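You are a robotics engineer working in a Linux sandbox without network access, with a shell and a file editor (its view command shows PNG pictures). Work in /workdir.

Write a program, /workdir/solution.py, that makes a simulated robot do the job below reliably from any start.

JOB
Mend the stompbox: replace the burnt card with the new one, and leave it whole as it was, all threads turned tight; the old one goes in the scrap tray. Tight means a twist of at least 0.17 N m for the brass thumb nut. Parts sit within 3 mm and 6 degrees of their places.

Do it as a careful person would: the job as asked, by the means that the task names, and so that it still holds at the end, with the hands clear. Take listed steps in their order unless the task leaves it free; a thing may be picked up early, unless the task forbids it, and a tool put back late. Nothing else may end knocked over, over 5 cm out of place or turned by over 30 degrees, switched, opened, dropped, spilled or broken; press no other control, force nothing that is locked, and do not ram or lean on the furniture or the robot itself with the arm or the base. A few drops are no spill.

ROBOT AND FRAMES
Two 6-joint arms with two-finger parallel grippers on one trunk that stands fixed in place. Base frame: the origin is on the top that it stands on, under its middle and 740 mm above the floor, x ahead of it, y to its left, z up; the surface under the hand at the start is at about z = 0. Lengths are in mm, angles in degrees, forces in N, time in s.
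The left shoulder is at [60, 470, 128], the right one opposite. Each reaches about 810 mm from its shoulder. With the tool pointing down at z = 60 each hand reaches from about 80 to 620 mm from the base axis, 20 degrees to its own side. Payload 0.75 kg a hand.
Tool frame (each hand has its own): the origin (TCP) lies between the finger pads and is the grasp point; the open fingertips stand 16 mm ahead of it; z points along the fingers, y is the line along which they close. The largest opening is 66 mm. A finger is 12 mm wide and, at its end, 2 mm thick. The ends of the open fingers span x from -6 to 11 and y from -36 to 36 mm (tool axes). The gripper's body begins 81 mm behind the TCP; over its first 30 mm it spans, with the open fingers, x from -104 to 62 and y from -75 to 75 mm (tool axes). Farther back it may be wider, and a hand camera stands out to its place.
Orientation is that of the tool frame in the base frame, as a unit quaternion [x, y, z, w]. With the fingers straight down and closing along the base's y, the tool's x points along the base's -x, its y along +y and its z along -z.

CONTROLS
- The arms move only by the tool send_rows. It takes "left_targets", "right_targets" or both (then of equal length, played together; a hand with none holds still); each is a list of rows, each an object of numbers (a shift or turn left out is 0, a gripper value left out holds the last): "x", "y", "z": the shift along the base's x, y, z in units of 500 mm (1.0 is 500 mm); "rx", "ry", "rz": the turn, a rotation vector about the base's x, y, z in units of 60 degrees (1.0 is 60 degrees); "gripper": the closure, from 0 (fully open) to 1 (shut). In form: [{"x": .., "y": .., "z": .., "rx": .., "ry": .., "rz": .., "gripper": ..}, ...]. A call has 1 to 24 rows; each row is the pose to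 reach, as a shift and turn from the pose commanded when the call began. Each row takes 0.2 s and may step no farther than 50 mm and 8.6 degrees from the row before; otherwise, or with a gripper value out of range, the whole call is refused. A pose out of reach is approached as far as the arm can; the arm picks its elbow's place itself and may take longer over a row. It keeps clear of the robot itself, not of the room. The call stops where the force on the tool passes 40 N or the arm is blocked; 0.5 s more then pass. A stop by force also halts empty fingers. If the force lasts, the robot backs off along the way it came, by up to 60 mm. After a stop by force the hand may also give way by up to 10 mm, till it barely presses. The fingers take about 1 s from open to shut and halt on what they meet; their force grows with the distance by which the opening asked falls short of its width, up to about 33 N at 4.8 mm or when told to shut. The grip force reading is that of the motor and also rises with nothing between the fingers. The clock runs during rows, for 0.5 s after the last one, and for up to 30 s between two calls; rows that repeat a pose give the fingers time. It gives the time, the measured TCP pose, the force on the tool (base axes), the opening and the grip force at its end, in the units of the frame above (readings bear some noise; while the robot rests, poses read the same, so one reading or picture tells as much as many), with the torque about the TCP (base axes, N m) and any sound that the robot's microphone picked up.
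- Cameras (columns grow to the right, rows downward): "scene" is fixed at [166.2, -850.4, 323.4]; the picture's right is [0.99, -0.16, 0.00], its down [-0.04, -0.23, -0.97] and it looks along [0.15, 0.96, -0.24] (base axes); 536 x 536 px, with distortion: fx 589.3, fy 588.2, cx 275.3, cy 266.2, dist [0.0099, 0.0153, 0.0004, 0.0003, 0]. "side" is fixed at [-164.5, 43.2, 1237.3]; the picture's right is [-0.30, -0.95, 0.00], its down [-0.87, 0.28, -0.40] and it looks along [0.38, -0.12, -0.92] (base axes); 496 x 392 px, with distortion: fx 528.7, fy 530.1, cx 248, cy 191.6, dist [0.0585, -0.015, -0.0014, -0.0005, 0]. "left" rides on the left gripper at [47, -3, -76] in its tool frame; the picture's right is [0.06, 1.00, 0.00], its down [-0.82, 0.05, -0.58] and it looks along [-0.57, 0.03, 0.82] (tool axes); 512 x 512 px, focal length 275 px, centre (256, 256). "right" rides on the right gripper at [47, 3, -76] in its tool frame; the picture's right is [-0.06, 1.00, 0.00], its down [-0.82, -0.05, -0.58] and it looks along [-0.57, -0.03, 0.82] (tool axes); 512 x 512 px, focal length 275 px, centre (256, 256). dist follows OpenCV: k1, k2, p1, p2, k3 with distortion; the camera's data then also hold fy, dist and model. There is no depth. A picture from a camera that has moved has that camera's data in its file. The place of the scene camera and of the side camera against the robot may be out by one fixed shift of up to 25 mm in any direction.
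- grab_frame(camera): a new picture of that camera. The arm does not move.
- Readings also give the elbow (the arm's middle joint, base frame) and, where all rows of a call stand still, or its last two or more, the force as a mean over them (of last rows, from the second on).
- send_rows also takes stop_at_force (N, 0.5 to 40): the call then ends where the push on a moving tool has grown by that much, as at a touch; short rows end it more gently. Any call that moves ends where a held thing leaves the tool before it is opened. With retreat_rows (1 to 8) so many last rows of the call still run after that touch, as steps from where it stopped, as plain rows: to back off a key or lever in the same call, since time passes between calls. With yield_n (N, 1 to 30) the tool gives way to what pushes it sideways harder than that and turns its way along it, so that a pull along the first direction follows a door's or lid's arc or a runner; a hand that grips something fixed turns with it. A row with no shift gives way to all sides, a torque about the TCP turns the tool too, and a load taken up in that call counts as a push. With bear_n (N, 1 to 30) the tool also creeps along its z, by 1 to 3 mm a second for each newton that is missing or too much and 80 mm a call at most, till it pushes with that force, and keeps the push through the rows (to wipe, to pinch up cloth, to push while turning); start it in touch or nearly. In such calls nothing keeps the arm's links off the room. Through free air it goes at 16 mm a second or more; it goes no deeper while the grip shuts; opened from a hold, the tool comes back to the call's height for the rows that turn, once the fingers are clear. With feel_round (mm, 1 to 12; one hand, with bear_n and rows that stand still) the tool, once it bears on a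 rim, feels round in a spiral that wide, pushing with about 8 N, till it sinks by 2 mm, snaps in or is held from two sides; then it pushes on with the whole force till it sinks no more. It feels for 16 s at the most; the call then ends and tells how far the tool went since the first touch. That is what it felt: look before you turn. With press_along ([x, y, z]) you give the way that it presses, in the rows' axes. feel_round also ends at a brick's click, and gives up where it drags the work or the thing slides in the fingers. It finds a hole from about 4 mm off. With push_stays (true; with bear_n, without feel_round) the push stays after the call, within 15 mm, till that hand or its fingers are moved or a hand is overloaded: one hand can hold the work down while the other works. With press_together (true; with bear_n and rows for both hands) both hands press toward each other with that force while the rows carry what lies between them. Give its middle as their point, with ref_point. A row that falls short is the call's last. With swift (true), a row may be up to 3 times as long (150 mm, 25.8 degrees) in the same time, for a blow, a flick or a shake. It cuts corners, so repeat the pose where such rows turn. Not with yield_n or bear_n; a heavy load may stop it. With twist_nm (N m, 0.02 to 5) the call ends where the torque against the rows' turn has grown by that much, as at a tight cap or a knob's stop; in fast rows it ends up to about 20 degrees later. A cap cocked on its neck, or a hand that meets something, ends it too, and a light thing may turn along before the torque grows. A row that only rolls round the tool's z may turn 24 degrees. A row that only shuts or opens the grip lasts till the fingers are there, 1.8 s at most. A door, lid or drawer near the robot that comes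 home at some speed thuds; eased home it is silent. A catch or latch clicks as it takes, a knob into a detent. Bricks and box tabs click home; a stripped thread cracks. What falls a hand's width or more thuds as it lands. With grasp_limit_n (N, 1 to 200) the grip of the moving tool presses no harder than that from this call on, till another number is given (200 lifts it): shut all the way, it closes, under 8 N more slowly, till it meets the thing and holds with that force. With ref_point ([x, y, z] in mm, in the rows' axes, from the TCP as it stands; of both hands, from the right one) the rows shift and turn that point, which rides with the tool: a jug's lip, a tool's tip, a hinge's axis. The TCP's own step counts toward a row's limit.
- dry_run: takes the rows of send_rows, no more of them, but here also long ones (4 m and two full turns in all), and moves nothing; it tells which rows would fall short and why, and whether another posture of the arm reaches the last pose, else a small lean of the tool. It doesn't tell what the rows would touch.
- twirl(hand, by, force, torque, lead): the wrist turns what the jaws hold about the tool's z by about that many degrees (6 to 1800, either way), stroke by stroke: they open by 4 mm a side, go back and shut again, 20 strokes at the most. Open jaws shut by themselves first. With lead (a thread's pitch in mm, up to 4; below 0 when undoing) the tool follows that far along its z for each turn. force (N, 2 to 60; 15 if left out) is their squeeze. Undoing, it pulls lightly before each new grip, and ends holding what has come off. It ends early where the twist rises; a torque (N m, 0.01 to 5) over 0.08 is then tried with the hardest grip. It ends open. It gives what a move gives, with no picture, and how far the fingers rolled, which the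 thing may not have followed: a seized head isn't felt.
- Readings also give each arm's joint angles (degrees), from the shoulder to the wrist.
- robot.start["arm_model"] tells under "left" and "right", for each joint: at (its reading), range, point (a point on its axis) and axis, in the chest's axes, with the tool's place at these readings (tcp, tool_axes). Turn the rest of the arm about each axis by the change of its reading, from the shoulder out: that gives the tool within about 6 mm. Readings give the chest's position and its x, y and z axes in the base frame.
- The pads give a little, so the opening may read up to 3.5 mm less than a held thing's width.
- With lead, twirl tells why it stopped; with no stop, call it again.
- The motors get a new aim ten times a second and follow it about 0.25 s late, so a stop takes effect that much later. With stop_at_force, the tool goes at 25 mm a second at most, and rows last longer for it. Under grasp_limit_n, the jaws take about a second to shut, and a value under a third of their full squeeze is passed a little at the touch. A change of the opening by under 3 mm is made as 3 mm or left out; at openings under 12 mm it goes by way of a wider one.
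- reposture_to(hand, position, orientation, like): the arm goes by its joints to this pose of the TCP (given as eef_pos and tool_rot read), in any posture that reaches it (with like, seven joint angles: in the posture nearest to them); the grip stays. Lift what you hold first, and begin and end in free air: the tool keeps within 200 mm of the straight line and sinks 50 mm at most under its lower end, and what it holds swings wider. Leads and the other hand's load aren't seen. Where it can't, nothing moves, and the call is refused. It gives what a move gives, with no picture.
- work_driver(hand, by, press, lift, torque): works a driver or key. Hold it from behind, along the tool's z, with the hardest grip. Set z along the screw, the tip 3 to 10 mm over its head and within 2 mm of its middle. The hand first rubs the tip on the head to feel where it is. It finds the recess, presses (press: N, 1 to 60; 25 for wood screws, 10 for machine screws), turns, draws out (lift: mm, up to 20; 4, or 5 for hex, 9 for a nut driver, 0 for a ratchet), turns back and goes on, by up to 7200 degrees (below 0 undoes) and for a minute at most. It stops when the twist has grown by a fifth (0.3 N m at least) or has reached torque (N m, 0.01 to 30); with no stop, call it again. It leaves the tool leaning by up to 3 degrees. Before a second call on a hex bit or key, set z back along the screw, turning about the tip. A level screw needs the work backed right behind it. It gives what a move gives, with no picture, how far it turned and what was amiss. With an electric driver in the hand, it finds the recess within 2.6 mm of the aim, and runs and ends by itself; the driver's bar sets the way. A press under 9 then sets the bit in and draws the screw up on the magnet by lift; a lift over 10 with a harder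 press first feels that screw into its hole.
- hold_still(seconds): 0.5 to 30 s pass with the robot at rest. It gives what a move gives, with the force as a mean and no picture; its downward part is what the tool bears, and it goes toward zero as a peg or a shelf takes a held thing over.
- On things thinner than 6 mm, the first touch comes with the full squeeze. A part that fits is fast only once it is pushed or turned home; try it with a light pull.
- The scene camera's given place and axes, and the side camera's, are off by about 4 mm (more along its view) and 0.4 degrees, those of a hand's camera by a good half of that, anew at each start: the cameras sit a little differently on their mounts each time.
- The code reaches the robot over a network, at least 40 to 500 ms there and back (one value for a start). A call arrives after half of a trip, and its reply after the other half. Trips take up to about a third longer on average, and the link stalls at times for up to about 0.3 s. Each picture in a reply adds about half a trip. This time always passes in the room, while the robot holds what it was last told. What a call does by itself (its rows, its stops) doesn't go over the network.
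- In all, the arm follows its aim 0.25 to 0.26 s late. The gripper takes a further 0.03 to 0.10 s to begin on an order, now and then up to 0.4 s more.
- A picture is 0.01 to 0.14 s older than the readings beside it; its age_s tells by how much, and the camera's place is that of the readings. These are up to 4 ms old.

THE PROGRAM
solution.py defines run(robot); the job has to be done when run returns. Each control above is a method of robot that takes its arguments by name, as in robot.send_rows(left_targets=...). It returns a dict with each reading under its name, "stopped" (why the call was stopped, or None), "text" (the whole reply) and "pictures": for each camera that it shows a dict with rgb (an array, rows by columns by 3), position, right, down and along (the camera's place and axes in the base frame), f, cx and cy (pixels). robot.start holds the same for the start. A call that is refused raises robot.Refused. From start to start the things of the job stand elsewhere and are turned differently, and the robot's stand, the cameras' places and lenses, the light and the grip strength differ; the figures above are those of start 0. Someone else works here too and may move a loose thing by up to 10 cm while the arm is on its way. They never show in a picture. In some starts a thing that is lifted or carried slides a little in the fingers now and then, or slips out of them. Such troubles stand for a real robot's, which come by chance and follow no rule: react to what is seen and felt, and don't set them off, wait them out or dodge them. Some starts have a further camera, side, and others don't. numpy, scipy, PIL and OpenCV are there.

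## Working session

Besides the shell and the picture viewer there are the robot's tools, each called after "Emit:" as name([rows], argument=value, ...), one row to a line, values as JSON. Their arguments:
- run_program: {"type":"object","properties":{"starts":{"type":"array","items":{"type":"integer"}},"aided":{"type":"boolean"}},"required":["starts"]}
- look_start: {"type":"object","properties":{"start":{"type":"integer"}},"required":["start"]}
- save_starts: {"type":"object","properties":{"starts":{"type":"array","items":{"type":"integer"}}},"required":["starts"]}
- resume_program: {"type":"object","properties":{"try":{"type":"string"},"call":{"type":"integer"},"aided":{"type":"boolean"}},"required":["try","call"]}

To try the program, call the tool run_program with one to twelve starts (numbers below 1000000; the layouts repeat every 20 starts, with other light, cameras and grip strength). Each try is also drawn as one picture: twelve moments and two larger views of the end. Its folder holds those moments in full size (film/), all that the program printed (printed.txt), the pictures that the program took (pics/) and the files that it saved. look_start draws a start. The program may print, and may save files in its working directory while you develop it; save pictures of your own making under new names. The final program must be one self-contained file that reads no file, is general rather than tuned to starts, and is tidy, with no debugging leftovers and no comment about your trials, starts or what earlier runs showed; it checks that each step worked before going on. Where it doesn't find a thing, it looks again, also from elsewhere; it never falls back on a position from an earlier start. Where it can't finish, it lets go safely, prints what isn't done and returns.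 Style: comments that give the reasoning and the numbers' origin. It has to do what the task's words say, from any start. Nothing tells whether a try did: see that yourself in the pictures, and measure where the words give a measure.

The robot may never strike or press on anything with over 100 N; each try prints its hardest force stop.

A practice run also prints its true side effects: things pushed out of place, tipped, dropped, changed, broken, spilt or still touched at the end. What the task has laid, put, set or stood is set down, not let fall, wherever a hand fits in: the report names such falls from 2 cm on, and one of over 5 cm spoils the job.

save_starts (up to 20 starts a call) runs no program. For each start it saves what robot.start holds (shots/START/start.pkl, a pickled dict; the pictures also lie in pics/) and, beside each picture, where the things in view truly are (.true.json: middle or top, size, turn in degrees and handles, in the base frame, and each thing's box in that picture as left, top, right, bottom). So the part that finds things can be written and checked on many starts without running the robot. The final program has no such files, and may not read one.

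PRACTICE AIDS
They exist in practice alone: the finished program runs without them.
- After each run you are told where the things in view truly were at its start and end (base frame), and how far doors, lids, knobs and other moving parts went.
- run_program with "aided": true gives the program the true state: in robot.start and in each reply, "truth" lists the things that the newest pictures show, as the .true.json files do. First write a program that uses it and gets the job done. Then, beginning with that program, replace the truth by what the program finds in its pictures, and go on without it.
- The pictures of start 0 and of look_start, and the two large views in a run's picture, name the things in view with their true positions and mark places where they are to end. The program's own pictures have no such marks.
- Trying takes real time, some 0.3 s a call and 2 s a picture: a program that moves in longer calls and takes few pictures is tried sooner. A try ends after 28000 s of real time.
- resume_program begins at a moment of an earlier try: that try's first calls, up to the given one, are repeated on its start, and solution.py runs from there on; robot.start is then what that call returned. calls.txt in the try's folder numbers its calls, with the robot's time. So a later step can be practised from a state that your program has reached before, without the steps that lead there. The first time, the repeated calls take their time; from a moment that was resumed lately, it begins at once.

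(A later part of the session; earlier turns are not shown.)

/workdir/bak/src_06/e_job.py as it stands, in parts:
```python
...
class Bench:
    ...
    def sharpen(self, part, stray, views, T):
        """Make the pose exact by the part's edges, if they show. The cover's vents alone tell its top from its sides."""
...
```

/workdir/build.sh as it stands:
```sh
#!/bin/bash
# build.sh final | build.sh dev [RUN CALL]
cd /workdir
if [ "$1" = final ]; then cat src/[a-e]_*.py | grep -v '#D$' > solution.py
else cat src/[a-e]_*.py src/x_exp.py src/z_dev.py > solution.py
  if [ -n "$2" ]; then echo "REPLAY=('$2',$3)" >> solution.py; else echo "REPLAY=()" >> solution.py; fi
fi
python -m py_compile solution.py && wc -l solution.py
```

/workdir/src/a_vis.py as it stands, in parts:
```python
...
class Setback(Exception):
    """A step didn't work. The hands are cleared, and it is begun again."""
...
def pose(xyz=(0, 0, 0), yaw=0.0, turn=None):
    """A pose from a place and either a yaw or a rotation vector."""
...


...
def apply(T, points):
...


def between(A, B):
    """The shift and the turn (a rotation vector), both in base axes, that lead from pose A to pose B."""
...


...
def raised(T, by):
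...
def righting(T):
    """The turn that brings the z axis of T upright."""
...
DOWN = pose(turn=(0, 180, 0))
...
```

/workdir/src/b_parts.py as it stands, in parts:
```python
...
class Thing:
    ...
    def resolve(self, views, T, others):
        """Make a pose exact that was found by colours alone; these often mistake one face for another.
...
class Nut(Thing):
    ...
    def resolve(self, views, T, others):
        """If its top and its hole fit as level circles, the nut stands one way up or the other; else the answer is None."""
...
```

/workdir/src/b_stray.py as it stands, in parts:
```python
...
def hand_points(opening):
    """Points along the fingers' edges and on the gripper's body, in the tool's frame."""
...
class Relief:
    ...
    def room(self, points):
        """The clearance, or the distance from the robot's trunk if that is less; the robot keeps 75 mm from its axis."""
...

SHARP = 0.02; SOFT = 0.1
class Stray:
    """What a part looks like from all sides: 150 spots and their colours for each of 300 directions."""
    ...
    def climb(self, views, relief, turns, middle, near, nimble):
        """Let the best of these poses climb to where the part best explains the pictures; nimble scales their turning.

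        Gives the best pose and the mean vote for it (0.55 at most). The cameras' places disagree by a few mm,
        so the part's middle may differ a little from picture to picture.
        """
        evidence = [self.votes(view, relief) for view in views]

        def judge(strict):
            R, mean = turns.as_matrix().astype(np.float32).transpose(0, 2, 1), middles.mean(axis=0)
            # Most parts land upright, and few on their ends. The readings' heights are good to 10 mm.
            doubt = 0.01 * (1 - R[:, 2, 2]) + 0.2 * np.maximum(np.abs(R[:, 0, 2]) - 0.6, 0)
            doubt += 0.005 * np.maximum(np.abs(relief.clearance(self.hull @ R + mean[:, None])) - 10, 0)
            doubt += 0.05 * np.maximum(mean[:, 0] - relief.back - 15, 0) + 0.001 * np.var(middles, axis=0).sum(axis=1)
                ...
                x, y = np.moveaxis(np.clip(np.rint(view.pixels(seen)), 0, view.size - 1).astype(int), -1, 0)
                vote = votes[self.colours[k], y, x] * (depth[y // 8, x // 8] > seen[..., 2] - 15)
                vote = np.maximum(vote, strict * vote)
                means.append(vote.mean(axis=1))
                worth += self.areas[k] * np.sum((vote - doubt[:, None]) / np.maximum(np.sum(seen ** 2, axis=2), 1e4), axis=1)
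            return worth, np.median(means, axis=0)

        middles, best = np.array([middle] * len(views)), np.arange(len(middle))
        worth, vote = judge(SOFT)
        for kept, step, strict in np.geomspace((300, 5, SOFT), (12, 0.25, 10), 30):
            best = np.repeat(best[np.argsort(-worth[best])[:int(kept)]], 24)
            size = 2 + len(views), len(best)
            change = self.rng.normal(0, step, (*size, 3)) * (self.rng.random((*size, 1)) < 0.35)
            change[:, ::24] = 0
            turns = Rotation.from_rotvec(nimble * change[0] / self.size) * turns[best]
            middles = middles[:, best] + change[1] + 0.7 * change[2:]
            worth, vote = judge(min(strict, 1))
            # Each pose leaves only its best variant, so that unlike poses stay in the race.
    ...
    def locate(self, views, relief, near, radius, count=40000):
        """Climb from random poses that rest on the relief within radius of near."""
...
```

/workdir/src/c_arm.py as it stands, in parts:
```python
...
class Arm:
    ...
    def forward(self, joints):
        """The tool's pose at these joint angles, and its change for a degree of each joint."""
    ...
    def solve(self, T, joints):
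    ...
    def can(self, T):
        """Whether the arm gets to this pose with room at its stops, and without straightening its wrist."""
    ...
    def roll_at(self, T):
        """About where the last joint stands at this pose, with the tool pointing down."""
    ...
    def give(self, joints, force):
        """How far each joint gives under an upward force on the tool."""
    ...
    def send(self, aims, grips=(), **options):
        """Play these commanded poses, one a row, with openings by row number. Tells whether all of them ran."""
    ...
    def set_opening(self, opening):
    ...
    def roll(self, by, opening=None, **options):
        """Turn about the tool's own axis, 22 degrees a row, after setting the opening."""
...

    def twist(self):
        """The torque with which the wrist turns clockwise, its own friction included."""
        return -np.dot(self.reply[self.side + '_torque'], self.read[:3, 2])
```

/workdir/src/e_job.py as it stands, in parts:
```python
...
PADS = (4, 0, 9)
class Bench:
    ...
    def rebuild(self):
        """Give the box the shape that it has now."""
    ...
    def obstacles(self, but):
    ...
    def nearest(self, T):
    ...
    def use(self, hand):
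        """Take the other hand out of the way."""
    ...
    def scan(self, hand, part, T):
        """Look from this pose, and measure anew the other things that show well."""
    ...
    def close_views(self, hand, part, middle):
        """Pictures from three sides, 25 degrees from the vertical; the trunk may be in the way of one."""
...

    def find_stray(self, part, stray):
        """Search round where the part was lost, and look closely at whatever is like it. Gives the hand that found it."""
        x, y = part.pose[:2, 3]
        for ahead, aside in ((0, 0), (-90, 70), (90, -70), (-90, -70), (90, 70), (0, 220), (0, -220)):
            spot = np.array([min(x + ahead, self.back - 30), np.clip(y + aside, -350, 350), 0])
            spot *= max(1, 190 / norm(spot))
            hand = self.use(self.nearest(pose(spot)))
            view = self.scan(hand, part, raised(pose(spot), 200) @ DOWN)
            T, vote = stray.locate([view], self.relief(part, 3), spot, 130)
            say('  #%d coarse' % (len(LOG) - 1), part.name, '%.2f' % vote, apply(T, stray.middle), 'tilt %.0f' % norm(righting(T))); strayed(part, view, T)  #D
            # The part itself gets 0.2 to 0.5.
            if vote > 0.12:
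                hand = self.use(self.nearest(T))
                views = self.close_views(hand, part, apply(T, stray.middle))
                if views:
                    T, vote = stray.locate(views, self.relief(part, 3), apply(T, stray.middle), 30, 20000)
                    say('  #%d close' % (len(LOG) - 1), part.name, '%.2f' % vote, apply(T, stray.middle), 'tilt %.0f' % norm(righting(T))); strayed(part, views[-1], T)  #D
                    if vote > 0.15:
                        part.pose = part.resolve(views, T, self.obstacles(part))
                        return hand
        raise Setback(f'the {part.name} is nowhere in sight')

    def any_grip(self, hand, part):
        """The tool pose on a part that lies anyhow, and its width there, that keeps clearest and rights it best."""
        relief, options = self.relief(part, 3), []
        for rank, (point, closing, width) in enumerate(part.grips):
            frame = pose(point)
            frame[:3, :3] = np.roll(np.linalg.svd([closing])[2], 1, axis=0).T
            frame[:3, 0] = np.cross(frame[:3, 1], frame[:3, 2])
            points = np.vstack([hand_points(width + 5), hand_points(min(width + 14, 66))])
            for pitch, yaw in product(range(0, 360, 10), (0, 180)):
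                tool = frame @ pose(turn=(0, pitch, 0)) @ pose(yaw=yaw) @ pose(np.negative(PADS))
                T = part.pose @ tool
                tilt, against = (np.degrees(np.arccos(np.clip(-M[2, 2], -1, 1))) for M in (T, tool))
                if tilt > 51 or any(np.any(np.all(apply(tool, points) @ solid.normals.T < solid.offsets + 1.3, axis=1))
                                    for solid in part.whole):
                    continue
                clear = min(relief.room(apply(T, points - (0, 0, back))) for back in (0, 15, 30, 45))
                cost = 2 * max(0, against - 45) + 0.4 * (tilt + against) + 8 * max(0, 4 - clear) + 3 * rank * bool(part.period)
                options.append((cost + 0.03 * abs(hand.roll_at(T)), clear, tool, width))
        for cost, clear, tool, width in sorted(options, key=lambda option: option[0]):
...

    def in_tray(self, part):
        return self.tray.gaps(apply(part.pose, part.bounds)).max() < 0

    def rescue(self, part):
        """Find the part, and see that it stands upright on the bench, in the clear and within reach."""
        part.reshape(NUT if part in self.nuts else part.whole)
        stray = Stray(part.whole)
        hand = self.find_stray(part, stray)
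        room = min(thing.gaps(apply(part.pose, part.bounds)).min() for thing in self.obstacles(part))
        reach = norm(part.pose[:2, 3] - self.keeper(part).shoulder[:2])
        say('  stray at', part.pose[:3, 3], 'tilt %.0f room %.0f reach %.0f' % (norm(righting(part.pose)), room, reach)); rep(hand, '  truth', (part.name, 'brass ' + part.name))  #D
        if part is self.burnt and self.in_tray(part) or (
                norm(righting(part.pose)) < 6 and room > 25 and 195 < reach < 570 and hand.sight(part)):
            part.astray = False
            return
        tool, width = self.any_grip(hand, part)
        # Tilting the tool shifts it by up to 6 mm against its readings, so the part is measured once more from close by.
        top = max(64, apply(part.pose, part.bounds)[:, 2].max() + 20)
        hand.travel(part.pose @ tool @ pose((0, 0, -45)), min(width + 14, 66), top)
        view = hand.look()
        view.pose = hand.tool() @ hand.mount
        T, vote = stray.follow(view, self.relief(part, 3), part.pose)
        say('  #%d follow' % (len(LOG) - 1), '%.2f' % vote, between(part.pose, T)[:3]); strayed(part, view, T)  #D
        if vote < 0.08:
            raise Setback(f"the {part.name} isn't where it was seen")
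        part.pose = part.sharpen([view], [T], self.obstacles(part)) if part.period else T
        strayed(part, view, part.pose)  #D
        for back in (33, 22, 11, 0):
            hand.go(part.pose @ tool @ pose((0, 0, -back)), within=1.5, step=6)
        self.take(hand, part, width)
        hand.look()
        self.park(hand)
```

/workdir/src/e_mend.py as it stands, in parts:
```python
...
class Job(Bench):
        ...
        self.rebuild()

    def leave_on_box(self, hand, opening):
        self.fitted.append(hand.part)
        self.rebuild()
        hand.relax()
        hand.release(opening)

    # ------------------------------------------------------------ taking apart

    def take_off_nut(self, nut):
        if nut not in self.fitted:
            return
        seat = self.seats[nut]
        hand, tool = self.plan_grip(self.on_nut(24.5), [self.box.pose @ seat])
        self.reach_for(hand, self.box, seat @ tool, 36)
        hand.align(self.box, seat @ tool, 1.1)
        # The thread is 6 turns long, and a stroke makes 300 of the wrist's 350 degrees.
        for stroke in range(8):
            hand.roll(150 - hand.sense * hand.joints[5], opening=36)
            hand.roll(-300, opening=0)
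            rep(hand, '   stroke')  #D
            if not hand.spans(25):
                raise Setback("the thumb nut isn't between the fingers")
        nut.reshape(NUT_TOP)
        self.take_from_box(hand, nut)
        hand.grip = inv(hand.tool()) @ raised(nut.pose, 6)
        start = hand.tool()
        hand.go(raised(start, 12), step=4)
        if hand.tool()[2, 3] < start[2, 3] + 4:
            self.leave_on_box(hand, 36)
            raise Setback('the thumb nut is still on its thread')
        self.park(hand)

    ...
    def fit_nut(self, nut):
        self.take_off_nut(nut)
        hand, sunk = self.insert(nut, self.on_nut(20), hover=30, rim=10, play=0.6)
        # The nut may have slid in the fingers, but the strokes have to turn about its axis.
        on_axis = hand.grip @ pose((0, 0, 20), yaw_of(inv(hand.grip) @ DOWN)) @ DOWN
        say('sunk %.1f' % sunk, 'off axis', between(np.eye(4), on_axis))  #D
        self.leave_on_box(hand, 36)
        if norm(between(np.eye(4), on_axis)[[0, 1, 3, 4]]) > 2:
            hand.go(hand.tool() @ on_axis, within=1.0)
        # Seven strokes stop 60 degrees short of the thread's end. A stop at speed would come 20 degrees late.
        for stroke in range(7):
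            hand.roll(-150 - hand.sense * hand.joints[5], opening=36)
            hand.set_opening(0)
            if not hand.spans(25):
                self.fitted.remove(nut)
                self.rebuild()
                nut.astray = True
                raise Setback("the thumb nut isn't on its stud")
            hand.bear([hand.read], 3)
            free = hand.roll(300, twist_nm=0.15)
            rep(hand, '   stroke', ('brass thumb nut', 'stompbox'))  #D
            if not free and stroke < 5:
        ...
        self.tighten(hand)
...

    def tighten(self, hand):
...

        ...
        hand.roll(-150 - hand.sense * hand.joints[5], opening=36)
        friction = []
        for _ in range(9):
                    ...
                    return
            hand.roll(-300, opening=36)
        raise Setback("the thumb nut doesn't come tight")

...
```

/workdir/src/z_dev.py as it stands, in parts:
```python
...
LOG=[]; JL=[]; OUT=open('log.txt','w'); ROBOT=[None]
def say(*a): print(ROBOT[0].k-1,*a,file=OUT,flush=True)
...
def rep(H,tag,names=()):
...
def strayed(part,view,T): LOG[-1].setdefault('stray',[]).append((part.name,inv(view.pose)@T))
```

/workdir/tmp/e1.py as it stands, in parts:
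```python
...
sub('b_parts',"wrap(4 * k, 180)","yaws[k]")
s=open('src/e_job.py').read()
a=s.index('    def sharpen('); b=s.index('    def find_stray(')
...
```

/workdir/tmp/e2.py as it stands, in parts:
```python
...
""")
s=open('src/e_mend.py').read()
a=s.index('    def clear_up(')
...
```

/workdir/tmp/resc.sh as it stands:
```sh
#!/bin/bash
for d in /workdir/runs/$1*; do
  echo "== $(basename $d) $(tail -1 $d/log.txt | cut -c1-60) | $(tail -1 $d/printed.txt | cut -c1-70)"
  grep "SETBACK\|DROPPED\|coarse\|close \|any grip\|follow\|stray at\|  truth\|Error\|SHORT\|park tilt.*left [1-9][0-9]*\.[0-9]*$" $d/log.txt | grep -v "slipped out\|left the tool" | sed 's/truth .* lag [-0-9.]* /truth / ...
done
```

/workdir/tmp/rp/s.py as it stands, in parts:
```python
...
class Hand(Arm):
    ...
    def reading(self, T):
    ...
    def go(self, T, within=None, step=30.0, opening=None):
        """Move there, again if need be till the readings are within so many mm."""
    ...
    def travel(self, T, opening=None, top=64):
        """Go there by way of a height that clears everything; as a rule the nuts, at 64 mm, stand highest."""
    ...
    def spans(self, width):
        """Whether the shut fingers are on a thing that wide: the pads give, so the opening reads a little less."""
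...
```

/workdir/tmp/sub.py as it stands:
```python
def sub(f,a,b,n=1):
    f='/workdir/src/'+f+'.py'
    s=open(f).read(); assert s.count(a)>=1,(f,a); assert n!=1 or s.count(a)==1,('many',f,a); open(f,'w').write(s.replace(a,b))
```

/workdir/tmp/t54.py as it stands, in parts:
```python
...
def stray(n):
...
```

```bash
cd /workdir && head -18 runs/038_start27/log.txt | cut -c1-170; cat > tmp/e8.py <<'E'
from sub import sub
s=open('src/e_job.py').read()
a=s.index('    def find_stray('); b=s.index('    def in_tray(')
s=s[:a]+'''    def find_stray(self, part, stray):
        """Search round where the part was lost, and look closely at whatever is like it. Gives the hand that found it."""
        x, y = part.pose[:2, 3]
        for ahead, aside in ((0, 0), (-70, 60), (70, -60), (-70, -60), (70, 60), (0, 170), (0, -170), (0, 0)):
            spot = np.array([min(x + ahead, self.back), np.clip(y + aside, -350, 350), 0])
            hand = self.use(self.nearest(pose(spot)))
            above = np.r_[min(spot[0], self.back - 30), spot[1], 0]
            view = self.scan(hand, part, raised(pose(above * max(1, 190 / norm(above))), 200) @ DOWN)
            T, vote = stray.locate([view], self.relief(part, 3), spot, 130)
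            say('  #%d coarse' % (len(LOG) - 1), part.name, '%.2f' % vote, apply(T, stray.middle), 'tilt %.0f' % norm(righting(T))); strayed(part, view, T)  #D
            # A card gets a vote of 0.1 to 0.4, but so may a shadow: only its edges prove it. A nut gets 0.35 and more.
            hand = self.nearest(T)
            if vote < 0.05 or norm(T[:2, 3] - hand.shoulder[:2]) < 150:
                continue
            views = self.close_views(self.use(hand), part, apply(T, stray.middle))
            if views:
                T, vote = stray.locate(views, self.relief(part, 3), apply(T, stray.middle), 30, 20000)
                exact = part.resolve(views, T, self.obstacles(part))
                say('  #%d close' % (len(LOG) - 1), part.name, '%.2f' % vote, apply(T, stray.middle), 'tilt %.0f' % norm(righting(T)), exact is not None and part.dbg); strayed(part, views[-1], T)  #D
                if vote > 0.25 if part in self.nuts else exact is not None:
                    T = T if exact is None else exact
                    # The cover looks the same from both ends; it is taken to have turned the shorter way.
                    part.pose = T @ pose(yaw=180 * (part is self.cover and T[:3, 0] @ part.pose[:3, 0] < 0))
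                    return hand
        raise Setback(f'the {part.name} is nowhere in sight')

    def any_grip(self, hand, part):
        """The grip on a part that lies anyhow which keeps clearest and rights it best.

        Gives the tool's pose on the part, the width there, and the turn of up to 25 degrees that the
        squeeze is to give the part, in case that no grip square to it can be reached.
        """
        relief, options = self.relief(part, 3), []
        for rank, (point, closing, width) in enumerate(part.grips):
            frame = pose(point)
            frame[:3, :3] = np.roll(np.linalg.svd([closing])[2], 1, axis=0).T
            frame[:3, 0] = np.cross(frame[:3, 1], frame[:3, 2])
            points = np.vstack([hand_points(width + 5), hand_points(min(width + 14, 66))])
            up = part.pose[2, :3]
            slope, axis = np.degrees(np.arcsin(np.clip(up @ closing, -0.42, 0.42))), np.cross(up, closing)
            for pitch, yaw, eased in product(range(0, 360, 10), (0, 180), (0, slope)[:1 + int(abs(slope) > 8)]):
                tool = frame @ pose(turn=(0, pitch, 0)) @ pose(yaw=yaw) @ pose(np.negative(PADS))
                squeeze = pose(point, turn=eased * axis / (norm(axis) + 1e-9)) @ pose(np.negative(point))
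                T = part.pose @ squeeze @ tool
                tilt, against = (np.degrees(np.arccos(np.clip(-M[2, 2], -1, 1))) for M in (T, tool))
                if tilt > 51 or any(np.any(np.all(apply(tool, points) @ solid.normals.T < solid.offsets + 1.3, axis=1))
                                    for solid in part.whole):
                    continue
                clear = min(relief.room(apply(T, points - (0, 0, back))) for back in (0, 15, 30, 45))
                cost = 2 * max(0, against - 45) + 0.4 * (tilt + against) + 8 * max(0, 4 - clear) + 2 * abs(eased)
                cost += 3 * rank * bool(part.period) + 0.03 * abs(hand.roll_at(T))
                options += [(cost, T, tool, width, squeeze)] * bool(clear > -6)
        for cost, T, tool, width, squeeze in sorted(options, key=lambda option: option[0]):
            if all(hand.can(hand.reading(T @ pose((0, 0, -back)))) for back in (0, 45)):
                say('any grip cost %.0f' % cost, width, 'tilt %.0f against %.0f squeeze %.0f' % (norm(righting(T @ DOWN)), norm(righting(tool @ DOWN)), norm(between(np.eye(4), squeeze)[3:])))  #D
                return tool, width, squeeze
        raise Setback(f"the fingers can't get at the {part.name}")

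'''+s[b:]
open('src/e_job.py','w').write(s)
sub('e_job',"tool, width = self.any_grip(hand, part)","tool, width, squeeze = self.any_grip(hand, part)")
sub('e_job',"hand.travel(part.pose @ tool @ pose((0, 0, -45)),","hand.travel(part.pose @ squeeze @ tool @ pose((0, 0, -45)),")
sub('e_job','''        if vote < 0.08:
            raise Setback(f"the {part.name} isn't where it was seen")
        part.pose = part.sharpen([view], [T], self.obstacles(part)) if part.period else T
        strayed(part, view, part.pose)  #D
''','''        exact = part.sharpen([view], [T, part.pose], self.obstacles(part)) if part.period else None
        say('   exact', exact is not None and between(part.pose, exact)); strayed(part, view, T if exact is None else exact)  #D
        if exact is None and vote < 0.08:
            raise Setback(f"the {part.name} isn't where it was seen")
        part.pose = (T if exact is None else exact) @ squeeze
''')
sub('b_stray',"SHARP = 0.02; SOFT = 0.1\n","")
sub('b_stray',"> SHARP","> 0.02")
sub('b_stray',"judge(SOFT)","judge(0.1)")
sub('b_stray',"(300, 5, SOFT)","(300, 5, 0.1)")
sub('b_stray',"""        so the part's middle may differ a little from picture to picture.
""","""        so the part's middle may differ a little from picture to picture. Votes against count little at first,
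        or poses that are out of sight would beat those that are nearly right.
""")
E
PYTHONPATH=tmp python tmp/e8.py; sed -i 's/\\|follow\\|/\\|follow\\|exact\\|/' tmp/resc.sh; ./build.sh dev
```

```text
1 settled  [400.3 344.6 218.7] f [-1.7, 0.1, -2.7] tq 0.02 w 65.9 0.0 q6 20.1 lag -0.01  
1 left mount [ 2.14  0.38 -2.76] 1.87
2 settled  [348.4 -43.  215.9] f [-2.0, -4.0, -2.8] tq 0.00 w 65.9 0.2 q6 55.3 lag 0.02  
2 right mount [-2.93 -0.13  1.4 ] 1.75
5 left mount [ 2.14  0.38 -2.76] 1.87
5   #0 l saw stompbox 0.62 129 at [186.96  46.09  -5.8 ] 117.7 moved [-93.04 -73.91  -5.8  117.68] lean [0. 0.] spare 95
6 left mount [ 2.14  0.38 -2.76] 1.87
6   #1 l saw new card 0.90 169 at [280.31 245.33   5.25] -88.1 moved [  0.31 125.33  -3.75 -88.05] lean [-0.06 -0.42] spare 95
9 right mount [-2.96 -0.24  1.3 ] 1.95
9 tray score 0.97
9   #2 r saw scrap tray 0.00 0 at [ 264. -200.   -0.] -56.0 moved [-16. -80.   0. -56.] lean [0. 0.] spare 97
9 ===== find the box, the new card and the tray t=22
9 grip left 0.0 cost 1
13   #3 NOT FOUND stompbox 45 None
16   #4 l saw stompbox 0.96 324 at [181.41  55.06  -0.4 ] -62.0 moved [  15.33    0.29    5.12 -179.69] lean [-0.69  1.35] spare 71
16 SETBACK the stompbox has been moved
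16 grip left 0.0 cost 0
18   #5 l saw stompbox 0.97 548 at [171.49  55.83   1.16] -62.9 moved [-1.78 -5.41  1.3  -0.94] lean [-1.5  2. ] spare 194
1820 solution.py
```

Emit:
run_program(starts=[21,24,27], aided=true)

```text
start 21: the program ran to its end; ended at 1660 s after 847 calls; force stops 0; side effects: none; picture: runs/039_start21/film.png
truly, at the start (base frame, mm): stompbox middle [396.0, 21.0, 29.0], turned -98.0 degrees; stompbox cover middle [428.0, 16.0, 28.0], turned -98.0 degrees; new card middle [353.0, 229.0, 22.0], turned -91.0 degrees; brass thumb nut middle [436.0, 72.0, 55.0], turned -98.0 degrees; brass thumb nut middle [421.0, -39.0, 55.0], turned -98.0 degrees; scrap tray top [348.0, -203.0, 4.0], turned -80.0 degrees; spares board middle [341.0, 229.0, 8.0], turned -91.0 degrees; scrap tray middle [348.0, -203.0, 13.0], turned -80.0 degrees; stompbox leaflet middle [616.0, 0.0, 133.0], turned -80.0 degrees; red synth plug middle [320.0, 456.0, 7.0], turned -90.0 degrees; red synth plug middle [320.0, 480.0, 7.0], turned -90.0 degrees; red synth lead middle [436.0, 468.0, 2.0]; blue synth plug middle [320.0, -481.0, 7.0], turned -90.0 degrees; blue synth lead middle [436.0, -468.0, 2.0]; yellow synth plug middle [320.0, 502.0, 7.0], turned -90.0 degrees
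truly, at the end (base frame, mm): stompbox middle [427.0, -44.0, 29.0], turned -88.0 degrees; stompbox cover middle [461.0, -44.0, 28.0], turned -88.0 degrees; new card middle [460.0, -43.0, 22.0], turned -88.0 degrees; brass thumb nut middle [459.0, 13.0, 55.0], turned 119.0 degrees; brass thumb nut middle [462.0, -99.0, 58.0], turned 2.0 degrees; burnt card middle [353.0, -206.0, 17.0], turned -84.0 degrees; scrap tray top [348.0, -203.0, 4.0], turned -80.0 degrees; spares board middle [341.0, 229.0, 8.0], turned -91.0 degrees; red synth plug middle [320.0, 456.0, 7.0], turned -90.0 degrees; blue synth plug middle [320.0, -455.0, 7.0], turned -90.0 degrees; scrap tray middle [348.0, -203.0, 13.0], turned -80.0 degrees; blue synth plug middle [320.0, -481.0, 7.0], turned -90.0 degrees; green synth plug middle [320.0, -501.0, 7.0], turned -90.0 degrees; white synth plug middle [320.0, -573.0, 7.0], turned -90.0 degrees; blue synth lead middle [436.0, -468.0, 2.0]; red synth lead middle [436.0, 468.0, 2.0]
Setback: the thumb nut slipped out of the fingers.
Setback: the thumb nut slipped out of the fingers.
Setback: the cover slipped out of the fingers.
Setback: the burnt card slipped out of the fingers.
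Setback: the new card slipped out of the fingers.
Setback: the thumb nut was lost from sight.
Setback: the thumb nut slipped out of the fingers.
Setback: the thumb nut isn't on its stud.
Setback: the right hand met something on its way.
Setback: the right hand met something on its way.
Setback: the right hand met something on its way.
Setback: the right hand met something on its way.
Setback: the right hand met something on its way.
Setback: the right hand met something on its way.
Setback: the right hand met something on its way.
Not done: tighten the second nut; see that the burnt card is still in the tray.

start 24: the program ran to its end; ended at 1234 s after 662 calls; force stops 0; side effects: none; picture: runs/039_start24/film.png
truly, at the start (base frame, mm): stompbox middle [163.0, 19.0, 29.0], turned -55.0 degrees; stompbox cover middle [190.0, 37.0, 28.0], turned -55.0 degrees; new card middle [300.0, 208.0, 22.0], turned -97.0 degrees; brass thumb nut middle [158.0, 83.0, 55.0], turned -55.0 degrees; brass thumb nut middle [222.0, -9.0, 55.0], turned -55.0 degrees; scrap tray top [313.0, -190.0, 4.0], turned -86.0 degrees; spares board middle [288.0, 209.0, 8.0], turned -97.0 degrees; scrap tray middle [313.0, -190.0, 13.0], turned -86.0 degrees; red synth lead middle [386.0, 468.0, 2.0]; red synth plug middle [270.0, 455.0, 7.0], turned -90.0 degrees; red synth plug middle [270.0, 480.0, 7.0], turned -90.0 degrees; yellow synth lead middle [386.0, 514.0, 2.0]; yellow synth plug middle [270.0, 502.0, 7.0], turned -90.0 degrees; stompbox leaflet middle [562.0, -13.0, 133.0], turned -78.0 degrees; yellow synth plug middle [270.0, 526.0, 7.0], turned -90.0 degrees; purple synth lead middle [386.0, 560.0, 2.0]
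truly, at the end (base frame, mm): stompbox middle [162.0, 23.0, 29.0], turned -58.0 degrees; stompbox cover middle [191.0, 40.0, 28.0], turned -58.0 degrees; new card middle [190.0, 41.0, 22.0], turned -58.0 degrees; brass thumb nut middle [160.0, 88.0, 55.0], turned 138.0 degrees; brass thumb nut middle [220.0, -6.0, 55.0], turned 143.0 degrees; burnt card middle [313.0, -189.0, 17.0], turned -85.0 degrees; scrap tray top [313.0, -190.0, 4.0], turned -86.0 degrees; red synth plug middle [270.0, 455.0, 7.0], turned -90.0 degrees; spares board middle [288.0, 209.0, 8.0], turned -97.0 degrees; blue synth plug middle [270.0, -456.0, 7.0], turned -90.0 degrees; red synth plug middle [270.0, 480.0, 7.0], turned -90.0 degrees; blue synth plug middle [270.0, -481.0, 7.0], turned -90.0 degrees; scrap tray middle [313.0, -190.0, 13.0], turned -86.0 degrees; yellow synth plug middle [270.0, 502.0, 7.0], turned -90.0 degrees; green synth plug middle [270.0, -502.0, 7.0], turned -90.0 degrees; yellow synth plug middle [270.0, 526.0, 7.0], turned -90.0 degrees
Setback: the thumb nut slipped out of the fingers.
Setback: the thumb nut slipped out of the fingers.
Setback: the cover slipped out of the fingers.
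Setback: the new card slipped out of the fingers.
The stompbox is mended.

start 27: the program ran to its end; ended at 1460 s after 713 calls; force stops 0; side effects: none; picture: runs/039_start27/film.png
truly, at the start (base frame, mm): stompbox middle [179.0, 66.0, 29.0], turned -59.0 degrees; stompbox cover middle [207.0, 83.0, 28.0], turned -59.0 degrees; new card middle [263.0, 258.0, 22.0], turned -85.0 degrees; brass thumb nut middle [178.0, 131.0, 55.0], turned -59.0 degrees; brass thumb nut middle [236.0, 35.0, 55.0], turned -59.0 degrees; scrap tray top [242.0, -181.0, 4.0], turned -57.0 degrees; stompbox leaflet middle [521.0, 31.0, 133.0], turned -94.0 degrees; scrap tray middle [242.0, -181.0, 13.0], turned -57.0 degrees; spares board middle [251.0, 257.0, 8.0], turned -85.0 degrees; red synth lead middle [336.0, 518.0, 2.0]; yellow synth lead middle [336.0, 564.0, 2.0]; red synth plug middle [220.0, 506.0, 7.0], turned -90.0 degrees; red synth plug middle [220.0, 530.0, 7.0], turned -90.0 degrees; yellow synth plug middle [220.0, 552.0, 7.0], turned -90.0 degrees; purple synth lead middle [336.0, 610.0, 2.0]; yellow synth plug middle [220.0, 577.0, 7.0], turned -90.0 degrees
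truly, at the end (base frame, mm): stompbox middle [181.0, 74.0, 29.0], turned -57.0 degrees; stompbox cover middle [210.0, 92.0, 28.0], turned -57.0 degrees; new card middle [208.0, 92.0, 22.0], turned -57.0 degrees; brass thumb nut middle [178.0, 139.0, 55.0], turned 149.0 degrees; brass thumb nut middle [239.0, 45.0, 55.0], turned 140.0 degrees; burnt card middle [245.0, -178.0, 17.0], turned 123.0 degrees; scrap tray top [242.0, -181.0, 4.0], turned -57.0 degrees; blue synth plug middle [220.0, -406.0, 7.0], turned -90.0 degrees; spares board middle [251.0, 258.0, 8.0], turned -85.0 degrees; blue synth plug middle [220.0, -431.0, 7.0], turned -90.0 degrees; green synth plug middle [220.0, -452.0, 7.0], turned -90.0 degrees; scrap tray middle [242.0, -181.0, 13.0], turned -57.0 degrees; green synth plug middle [220.0, -477.0, 7.0], turned -90.0 degrees; red synth plug middle [220.0, 506.0, 7.0], turned -90.0 degrees; white synth plug middle [220.0, -498.0, 7.0], turned -90.0 degrees; blue synth lead middle [336.0, -418.0, 2.0]
Setback: the thumb nut slipped out of the fingers.
Setback: the cover slipped out of the fingers.
Setback: the burnt card slipped out of the fingers.
Setback: the new card slipped out of the fingers.
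The stompbox is mended.
```

```bash
cd /workdir && grep -n "saw stompbox" runs/039_start21/log.txt | awk '{print $1,$3,$4,$7,$8,$10,$11,$12,$13,$14}' | cut -c1-70 | awk 'NR%3==1' | head -30; grep "=====\|SETBACK" runs/039_start21/log.txt | cut -c1-80; tmp/resc.sh 039_start21 | tail -42 | head -24 | cut -c1-140
```

```text
6:5 l saw 143 at 16.44 -6.6 ] -99.6 moved
17:17 l saw 459 at 25.27 -0.35] -99.2 moved [-0.16
36:57 l saw 512 at 24.33 -1.15] -99.7 moved [
61:97 r saw 542 at 26.82 -3.31] -96.1 moved [-3.56
66:112 r saw 440 at 29.36 0.02] -95.2 moved [-0.18
83:145 r saw 488 at 27.87 0.74] -96.4 moved [
110:190 l saw 711 at 25.62 0.27] -99.1 moved [-0.19
149:253 r saw 246 at 27.04 -1.05] -96.5 moved [-0.21
168:278 l saw 386 at 29.11 -0.33] -97.4 moved [-0.9
221:374 l saw 304 at 28.76 -0.05] -96.9 moved [0.07
279:462 l saw 200 at 29.13 -0.06] -97.0 moved [-0.37
311:526 l saw 153 at 28.69 0.38] -97.2 moved [
344:576 l saw 386 at 26.65 -0.65] -98.0 moved [-0.08
367:608 l saw 365 at 26.62 -0.48] -97.7 moved [-0.18
403:718 r saw 351 at 32.34 0.25] -94.1 moved [
438:797 r saw 299 at 48.45 0.42] -82.7 moved [
9 ===== find the box, the new card and the tray t=20
52 SETBACK the thumb nut slipped out of the fingers
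93 ===== take off the first nut t=207
133 SETBACK the thumb nut slipped out of the fingers
181 ===== take off the second nut t=404
200 SETBACK the cover slipped out of the fingers
245 ===== take off the cover t=539
270 SETBACK the burnt card slipped out of the fingers
369 ===== put the burnt card in the tray t=770
388 SETBACK the new card slipped out of the fingers
494 ===== plug in the new card t=999
549 ===== put the cover back t=1087
562 SETBACK the thumb nut was lost from sight
592 SETBACK the thumb nut slipped out of the fingers
712 ===== tighten the first nut t=1383
785 SETBACK the thumb nut isn't on its stud
819 SETBACK the right hand met something on its way
822 SETBACK the right hand met something on its way
825 SETBACK the right hand met something on its way
828 SETBACK the right hand met something on its way
831 SETBACK the right hand met something on its way
834 SETBACK the right hand met something on its way
837 SETBACK the right hand met something on its way
847 ===== end cpu 126 t=1660
283 #47 follow 0.33 [ 2.5 0.69 -0.73]
283 exact [ 2.42 0.96 1.13 -0.43 -0.44 0.25]
385 DROPPED new card from [354.42 231.17 29.44]
392 #63 coarse new card 0.32 [347.61 230.71 18.26] tilt 5
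399 #66 close new card 0.27 [349.87 231.48 21.06] tilt 4 (np.float64(1.0), 227)
399 stray at [349.97 231.34 8.06] tilt 0 room -53 reach 376
399 truth new card 352,230,22/-91/0
399 any grip cost 2 17.7 tilt 0 against 0 squeeze 0
402 #67 follow 0.27 [0.73 0.91 0.72]
402 exact [ 1.03 1.21 1. 0.48 -0.13 0.19]
562 SETBACK the nut was lost from sight
566 #89 coarse nut 0.45 [454.79 237.73 7.27] tilt 13
573 #92 close nut 0.49 [452.7 235.04 8.65] tilt 5 ([np.float64(1.0), np.float64(1.0), np.float64(1.0)], [np.False_, np.False_, np.False_])
573 stray at [452.55 235.17 0.4 ] tilt 0 room 41 reach 457
573 truth brass thu 453,234,9/139/0 brass thu 268,14,9/122/0
596 #100 coarse nut 0.46 [451.91 234.41 18.34] tilt 11
603 #103 close nut 0.48 [452.76 235.53 10.03] tilt 9 ([np.float64(0.9473684210526315), np.float64(1.0), np.float64(1.0)], [np.False_, np.Fal
603 stray at [452.48 235.66 1.76] tilt 0 room 41 reach 457
603 truth brass thu 453,235,9/130/0 brass thu 268,14,9/122/0
785 SETBACK the nut isn't on its stud
790 #120 coarse nut 0.48 [430.03 -2.81 68.39] tilt 45
797 #123 close nut 0.48 [433.94 -2.78 59.17] tilt 23 ([np.float64(0.9736842105263158), np.float64(0.9444444444444444), np.float64(1.0)], [np
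797 stray at [433.15 -2.63 50.76] tilt 0 room -33 reach 598
797 truth brass thu 421,102,55/124/0 brass thu 434,-9,58/-4/0
```

```bash
cd /workdir && awk '$1>=712 && $1<=826' runs/039_start21/log.txt | grep -v "lower\|NOT FOUND\|tray score" | sed 's/ tq / tq/; s/brass thu/n/g' | cut -c1-200
```

```text
712 ===== tighten the first nut t=1383
712 grip right 0.0 cost 33
716   #112 r saw stompbox 0.95 366 at [393.56  33.25   0.43] -94.4 moved [-6.22 -2.48  0.96  3.36] lean [3.47 1.03] spare 7
718   #113 r saw stompbox 0.99 351 at [393.05  32.34   0.25] -94.1 moved [ 0.38 -0.23  0.01  0.35] lean [3.41 1.25] spare 14
718    align [ 0.26  0.77  1.13  0.21 -0.18  0.49]
718    stud 0.8888888888888888 16 [-0.19 -1.24]
720   #114 r saw thumb nut 0.95 54 at [265.82  22.76   0.58] -94.1 moved [-0.75  1.41 -1.48 -0.  ] lean [3.36 1.4 ] spare 42
722   #115 r saw thumb nut 0.90 84 at [265.28  22.8    0.55] -94.1 moved [-0.   -0.54 -0.04 -0.  ] lean [3.36 1.4 ] spare 59
722    align [-1.41 -0.57 -0.59 -0.09 -0.01 -0.03]
727   #116 r saw thumb nut 0.84 81 at [264.95  22.94   0.64] -94.1 moved [-0.12 -0.36  0.09 -0.  ] lean [3.36 1.4 ] spare 66
727    align [-1.07  1.99  0.1   0.31 -0.05  0.19]
730   #117 r saw thumb nut 0.88 80 at [264.92  22.84   0.77] -94.1 moved [ 0.11 -0.03  0.13 -0.  ] lean [3.36 1.4 ] spare 65
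730    align [-1.23 -0.11 -1.85 -0.1  -0.03  0.26]
732 hold thumb nut 23.5
734   #118 held thumb nut 0.97 37 moved [ 0.61 -0.45  0.01  0.01  0.02 -0.  ] at [ 0.95 -0.02 19.84] sd [0.17 0.18 0.07 0.7  0.69 0.01]
734 carry [(0, 35), (np.int64(2), 35), (np.int64(2), 71), (np.int64(5), 71), (np.int64(5), 83), (np.int64(13), 83), (np.int64(13), 95)] 18
747   #119 held thumb nut 0.97 36 moved [ 0.11 -0.07  0.    0.02  0.02 -0.  ] at [ 1.06 -0.09 19.84] sd [0.19 0.17 0.07 0.7  0.7  0.01]
747   #119 r saw stompbox 0.98 360 at [392.62  32.04  -0.07] -93.9 moved [ 0.04 -0.32 -0.2   0.13] lean [3.36 1.4 ] spare 12
747    align [-0.9  -0.12  2.32  0.05  0.14  0.25]
756    rim felt at 10.1 of 10 [-4.77 -1.52 10.12  0.5   0.63 -0.04]
762    peck [0. 0.] [-0.6  -0.08  6.01  0.18  0.19  0.09]
765 sunk 4.2 off axis [ 1.04 -0.21 -0.04 -0.34 -0.15 -0.  ]
771    stroke  [419.3 -27.5  67.6] f [-9.4, -12.9, 0.0] tq-0.14 w 23.3 32.9 q6 149.5 lag 0.47  stompbox 394,26,29/-96/0 n 433,78,55/111/0 n 421,-33,61/-174/0
775    stroke  [417.9 -27.9  65.7] f [5.5, 6.5, 4.3] tq-0.18 w 23.3 32.8 q6 150.1 lag 0.66  stompbox 393,25,29/-97/0 n 433,77,55/110/0 n 420,-35,60/-114/0
779    stroke  [417.5 -26.9  63. ] f [0.1, -1.2, 1.4] tq-0.18 w 23.3 33.0 q6 150.1 lag 0.61  stompbox 393,25,29/-97/0 n 433,76,55/110/0 n 419,-35,59/-53/0
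783    stroke  [418.7 -26.7  63. ] f [1.8, 0.9, 1.5] tq-0.19 w 23.3 33.1 q6 150.4 lag 0.53  stompbox 394,25,29/-96/0 n 433,77,55/111/0 n 420,-34,58/7/0
785 SETBACK the thumb nut isn't on its stud
790   #120 coarse thumb nut 0.48 [430.03  -2.81  68.39] tilt 45
795   #122 r saw stompbox 0.96 331 at [394.26  49.31   1.18] -82.6 moved [-17.39   0.26   1.34  11.38] lean [3.25 1.36] spare 8
797   #123 r saw stompbox 0.83 299 at [392.56  48.45   0.42] -82.7 moved [ 0.08 -0.72 -0.79 -0.1 ] lean [3.33 1.59] spare 9
797   #123 close thumb nut 0.48 [433.94  -2.78  59.17] tilt 23 ([np.float64(0.9736842105263158), np.float64(0.9444444444444444), np.float64(1.0)], [np.False_, np.False_, np.False_])
797   stray at [433.15  -2.63  50.76] tilt 0 room -33 reach 598
797   truth  [404.58  -4.18 158.84] f [-6.2, -9.0, -3.8] tq0.11 w 65.6 0.0 q6 54.2 lag -0.21  n 421,102,55/124/0 n 434,-9,58/-4/0
797 any grip cost 8 25 tilt 10 against 10 squeeze 0
799   #124 follow 0.41 [-0.55  1.21 -2.51]
799    exact False
808 hold thumb nut 23.8
810   #125 held thumb nut 0.36 14 moved [ 0.06  0.6  -0.01 -0.   -0.    0.  ] at [ 5.99 -0.35 19.  ] sd [0.26 0.65 0.07 0.7  0.7  0.01]
810 park tilt 10.087199364351132 0 left 10.087199364041368
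810 free place thumb nut [450. -90.] 0 worth 790 in box [144.57  39.37]
810 carry [(0, 100), (np.int64(6), 100), (np.int64(6), 88), (np.int64(8), 88), (np.int64(8), 76), (np.int64(9), 76), (np.int64(9), 64), (np.int64(10), 64), (np.int64(10), 40)] 10
819 SETBACK the right hand met something on its way
820 park tilt 10.087199364167478 0 left 10.087199364041366
820 free place thumb nut [450. -90.] 1 worth 844 in box [144.57  39.37]
820 carry [(0, 52), (np.int64(2), 52), (np.int64(2), 40)] 4
822 SETBACK the right hand met something on its way
823 park tilt 10.087199364214268 0 left 10.087199364041366
823 free place thumb nut [450. -90.] 1 worth 839 in box [144.57  39.37]
823 carry [(0, 40)] 4
825 SETBACK the right hand met something on its way
826 park tilt 10.087199364595028 0 left 10.087199364041368
826 free place thumb nut [450. -90.] 1 worth 847 in box [144.57  39.37]
826 carry [(0, 40)] 3
```

```bash
cd /workdir && python tmp/calls.py 039_start21 "range(762,787)" | cut -c1-135; for r in 035_start40 035_start42 039_start24 032_start13; do grep "stroke" runs/$r/log.txt | grep "q6 1[45]" | sed 's/.*stroke *\[//; s/\].*//' | awk '{printf "%s ",$3}'; echo; done
```

```text
762 send r 9 [0.0, 0.0, -8.0, 0.0, 0.0, -0.0] 1464.3 [421.6, -25.2, 72.8] [52.1, 50.4, 0.0, 39.9, -3.3, 88.5, 56.0] 23.5 {"right joints
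763 send r 4 [-0.0, 1.0, -1.0, 0.0, -0.0, 0.0] 1465.8 [421.5, -25.2, 72.7] [52.1, 50.0, 0.0, 40.6, -3.3, 87.9, 56.0] 23.5 {"right joint
764 send r 4 [0.0, 0.0, -2.0, 0.0, 0.0, -0.0] 1467.4 [421.6, -25.1, 72.6] [52.1, 50.6, 0.0, 39.6, -3.4, 88.8, 56.0] 23.5 {"right joints
765 send r 4 [0.0, 0.0, -2.0, 0.0, 0.0, -0.0] 1469.0 [421.6, -25.1, 72.6] [52.1, 50.1, 0.0, 40.4, -3.4, 88.0, 56.1] 23.5 {"right joints
766 send r 4 [-0.0, -0.0, 7.0, 0.0, -0.0, 0.0] 1470.5 [421.6, -25.5, 73.4] [52.1, 50.2, 0.0, 40.1, -3.4, 88.5, 56.1] 23.5 {"right joint
767 send r 1 [0.0, 0.0, 0.0, 0.0, 0.0, 0.0] 1471.7 [421.5, -25.6, 74.0] [52.1, 50.2, 0.0, 39.9, -3.4, 88.7, 56.1] 35.4 {"right joints a
768 send r 12 [0.0, 0.0, 0.0, 12.0, 2.0, -153.0] 1474.8 [420.9, -23.9, 68.5] [52.1, 50.2, 0.0, 41.0, -3.0, 87.3, -149.6] 35.4 {"right j
769 send r 1 [0.0, 0.0, 0.0, 0.0, 0.0, 0.0] 1476.0 [419.8, -25.6, 68.5] [52.1, 50.2, 0.0, 41.0, -3.0, 87.9, -149.8] 23.3 {"right joints
770 send r 4 [-3.0, -1.0, -9.0, -1.0, 1.0, -0.0] 1477.6 [419.7, -25.6, 68.3] [52.0, 50.0, 0.0, 41.5, -2.9, 87.5, -149.8] 23.3 {"right j
771 send r 16 [0.0, 0.0, 0.0, -4.0, -0.0, 60.0] 1482.7 [419.3, -27.5, 67.6] [51.9, 50.4, 0.0, 40.8, -2.8, 88.6, 149.6] 23.3 {"right joi
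772 send r 16 [0.0, 0.0, 0.0, 4.0, 0.0, -60.0] 1486.9 [418.4, -26.9, 63.9] [52.0, 50.4, 0.0, 41.5, -2.7, 87.8, -148.9] 36.3 {"right joi
773 send r 1 [0.0, 0.0, 0.0, 0.0, 0.0, 0.0] 1488.2 [418.9, -26.4, 66.7] [52.0, 50.4, 0.0, 41.0, -2.7, 88.2, -149.0] 23.3 {"right joints
774 send r 4 [-1.0, -1.0, -2.0, -0.0, 1.0, -0.0] 1489.8 [418.9, -26.3, 66.7] [51.9, 50.4, 0.0, 40.9, -2.6, 88.2, -149.0] 23.3 {"right j
775 send r 16 [0.0, 0.0, 0.0, -3.0, 0.0, 60.0] 1494.2 [417.9, -27.9, 65.7] [51.8, 50.4, 0.0, 41.1, -2.4, 88.6, 150.2] 23.3 {"right join
776 send r 16 [0.0, 0.0, 0.0, 3.0, -0.0, -60.0] 1498.3 [419.0, -27.9, 64.5] [51.7, 50.2, 0.0, 41.7, -2.3, 87.8, -149.1] 36.3 {"right jo
777 send r 1 [0.0, 0.0, 0.0, 0.0, 0.0, 0.0] 1499.7 [418.7, -27.0, 63.2] [51.8, 50.1, 0.0, 42.2, -2.3, 87.1, -149.1] 23.1 {"right joints
778 send r 4 [-0.0, -1.0, -4.0, 0.0, 0.0, -0.0] 1501.2 [418.6, -27.0, 63.1] [51.8, 49.6, 0.0, 43.2, -2.2, 86.3, -149.1] 23.1 {"right jo
779 send r 16 [0.0, 0.0, 0.0, -3.0, -0.0, 60.0] 1506.7 [417.5, -26.9, 63.0] [51.8, 50.0, 0.0, 42.4, -2.0, 87.1, 150.2] 23.3 {"right joi
780 send r 16 [0.0, 0.0, 0.0, 3.0, 0.0, -60.0] 1511.1 [418.7, -27.3, 63.3] [51.6, 50.1, 0.0, 42.1, -1.8, 87.3, -149.0] 36.5 {"right joi
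781 send r 1 [0.0, 0.0, 0.0, 0.0, 0.0, 0.0] 1512.7 [419.1, -26.8, 63.2] [51.7, 50.1, 0.0, 42.2, -2.0, 87.0, -149.0] 23.3 {"right joints
782 send r 4 [0.0, 0.0, 0.0, 0.0, 0.0, -0.0] 1514.3 [419.2, -26.8, 63.2] [51.7, 50.1, 0.0, 42.2, -1.9, 87.0, -149.0] 23.3 {"right joint
783 send r 16 [0.0, 0.0, 0.0, -3.0, -0.0, 60.0] 1519.0 [418.7, -26.7, 63.0] [51.7, 50.5, 0.0, 41.5, -1.9, 87.7, 150.4] 23.3 {"right joi
784 send r 16 [0.0, 0.0, 0.0, 3.0, 0.0, -60.0] 1523.1 [435.7, -43.5, 62.1] [49.6, 50.1, 0.0, 42.5, -2.7, 87.3, -148.9] 35.4 {"right joi
785 send r 1 [0.0, 0.0, 0.0, 0.0, 0.0, 0.0] 1524.5 [418.0, -27.7, 62.1] [51.7, 50.1, 0.0, 42.5, -1.9, 87.2, -149.2] 0.0 {"right joints 
786 send r 1 [0.0, 0.0, 0.0, 0.0, 0.0, 0.0] 1525.6 [424.3, -34.3, 62.2] [50.9, 50.1, 0.0, 42.5, -2.2, 87.4, -149.2] 13.2 {"right joints
75.2 74.7 74.2 73.6 72.8 72.6 72. 76.1 75.3 75. 74.6 74.2 73.6 73.3 
73. 73.9 74.6 75. 75.7 76.3 76.2 76.2 71.9 71. 70.1 69.4 68.5 67.6 66.7 
74.3 75.1 75.5 76.1 76.6 76.8 76.9 76.7 70.3 69.3 68.3 67.4 66.7 66. 64.8 
73.2 73.9 74.7 75.4 74.7 75.5 75.9 75.7 
```

```bash
cd /workdir && cat > tmp/e9.py <<'E'
from sub import sub
sub('c_arm','''    def twist(self):''','''    def wind(self, to, opening, height):
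        """Open the fingers and roll the last joint to this angle, keeping the tool at that height.

        Rolling shakes the other joints loose, and a stretched arm then sinks by up to 6 mm.
        """
        self.roll(to - self.sense * self.joints[5], opening)
        say('   wind', '%.1f' % (self.read[2, 3] - height))  #D
        if abs(height - self.read[2, 3]) > 1.5:
            self.send([raised(self.aim, 0.8 * np.clip(height - self.read[2, 3], -2, 8))] * 2)

    def lean_on(self, force):
        """Wind the joints up for so many newtons more of downward push."""
        self.send([self.forward(self.solve(self.aim, self.joints) - self.give(self.joints, force))[0]] * 2)

    def twist(self):''')
sub('e_mend','''        for stroke in range(8):
            hand.roll(150 - hand.sense * hand.joints[5], opening=36)
            hand.roll(-300, opening=0)
            rep(hand, '   stroke')  #D
            if not hand.spans(25):
                raise Setback("the thumb nut isn't between the fingers")
''','''        height = hand.read[2, 3]
        for stroke in range(8):
            hand.wind(150, 36, height + 0.4 * stroke)
            self.pinch(hand, nut)
            hand.roll(-300)
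            rep(hand, '   stroke')  #D
''')
sub('e_mend','''    # ------------------------------------------------------------ taking apart
''','''    def pinch(self, hand, nut):
        """Shut the fingers on a nut that ought to be on its stud."""
        hand.set_opening(0)
        if not hand.spans(25):
            self.fitted.remove(nut)
            self.rebuild()
            nut.pose, nut.astray = self.box.pose @ self.seats[nut], True
            raise Setback("the thumb nut isn't on its stud")

    # ------------------------------------------------------------ taking apart
''')
s=open('src/e_mend.py').read()
a=s.index("        self.leave_on_box(hand, 36)\n        if norm(between(np.eye(4), on_axis)"); b=s.index("        friction = []")
s=s[:a]+'''        # The nut has 6 mm to go down. At this height the fingertips stay 7 mm over the cover.
        height = (hand.tool() @ on_axis)[2, 3] - 2.5
        self.leave_on_box(hand, 36)
        if norm(between(np.eye(4), on_axis)[[0, 1, 3, 4]]) > 2:
            hand.go(hand.tool() @ on_axis, within=1.0)
        # Seven strokes stop 60 degrees short of the thread's end. A stop at speed would come 20 degrees late.
        for stroke in range(7):
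            hand.wind(-150, 36, height)
            self.pinch(hand, nut)
            if stroke < 2:
                hand.lean_on(3)
            free = hand.roll(300, twist_nm=0.15)
            rep(hand, '   stroke', ('brass thumb nut', 'stompbox'))  #D
            if stroke < 2 and free:
                hand.lean_on(-3)
            if not free and stroke < 5:
                raise Setback('the thumb nut binds before it is down')
        self.tighten(hand, nut, height)
        hand.set_opening(36)

    def tighten(self, hand, nut, height):
        """Turn in steps of 3 degrees, each of which adds 0.08 N m once the nut is down.

        Stopping when three readings average 0.24 N m over the wrist's friction leaves about 0.3: well over the
        0.17 asked and under the 0.36 at which the pads slip.
        """
        hand.wind(-150, 36, height)
'''+s[b:]
open('src/e_mend.py','w').write(s)
sub('e_mend','''            hand.set_opening(0)
            twists = []''','''            self.pinch(hand, nut)
            twists = []''')
sub('e_mend',"            hand.roll(-300, opening=36)\n","            hand.wind(-150, 36, height)\n")
sub('e_job','''        if part is self.burnt and self.in_tray(part) or (''','''        if part in self.nuts and self.cover in self.fitted and part.pose[2, 2] > 0.9 and (
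                norm(between(self.box.pose @ self.seats[part], part.pose)[:3]) < 14):
            # It is on its stud, maybe by some turns of the thread, so it has to be unscrewed.
            self.fitted.append(part)
            self.rebuild()
            part.astray = False
            return
        if part is self.burnt and self.in_tray(part) or (''')
E
PYTHONPATH=tmp python tmp/e9.py; sed -n '/def attempt/,/return False/p' src/e_mend.py | head -5 >/dev/null
cat > src/x_exp.py <<'E'

def experiment(job): pass
SEED=1
def DROP(part,S):
    # late drops: near the end of the carry, at the hover or while seeking
    S.setdefault('cnt',{}); k=S['cnt'][part]=S['cnt'].get(part,0)+1
    if part.name=='burnt card': return S['rng'].uniform(5,16) if k==1 else None
    return S['rng'].uniform(8,32) if k==(1 if part.name=='new card' else 2) else None
E
./build.sh dev
```

```text
1851 solution.py
```

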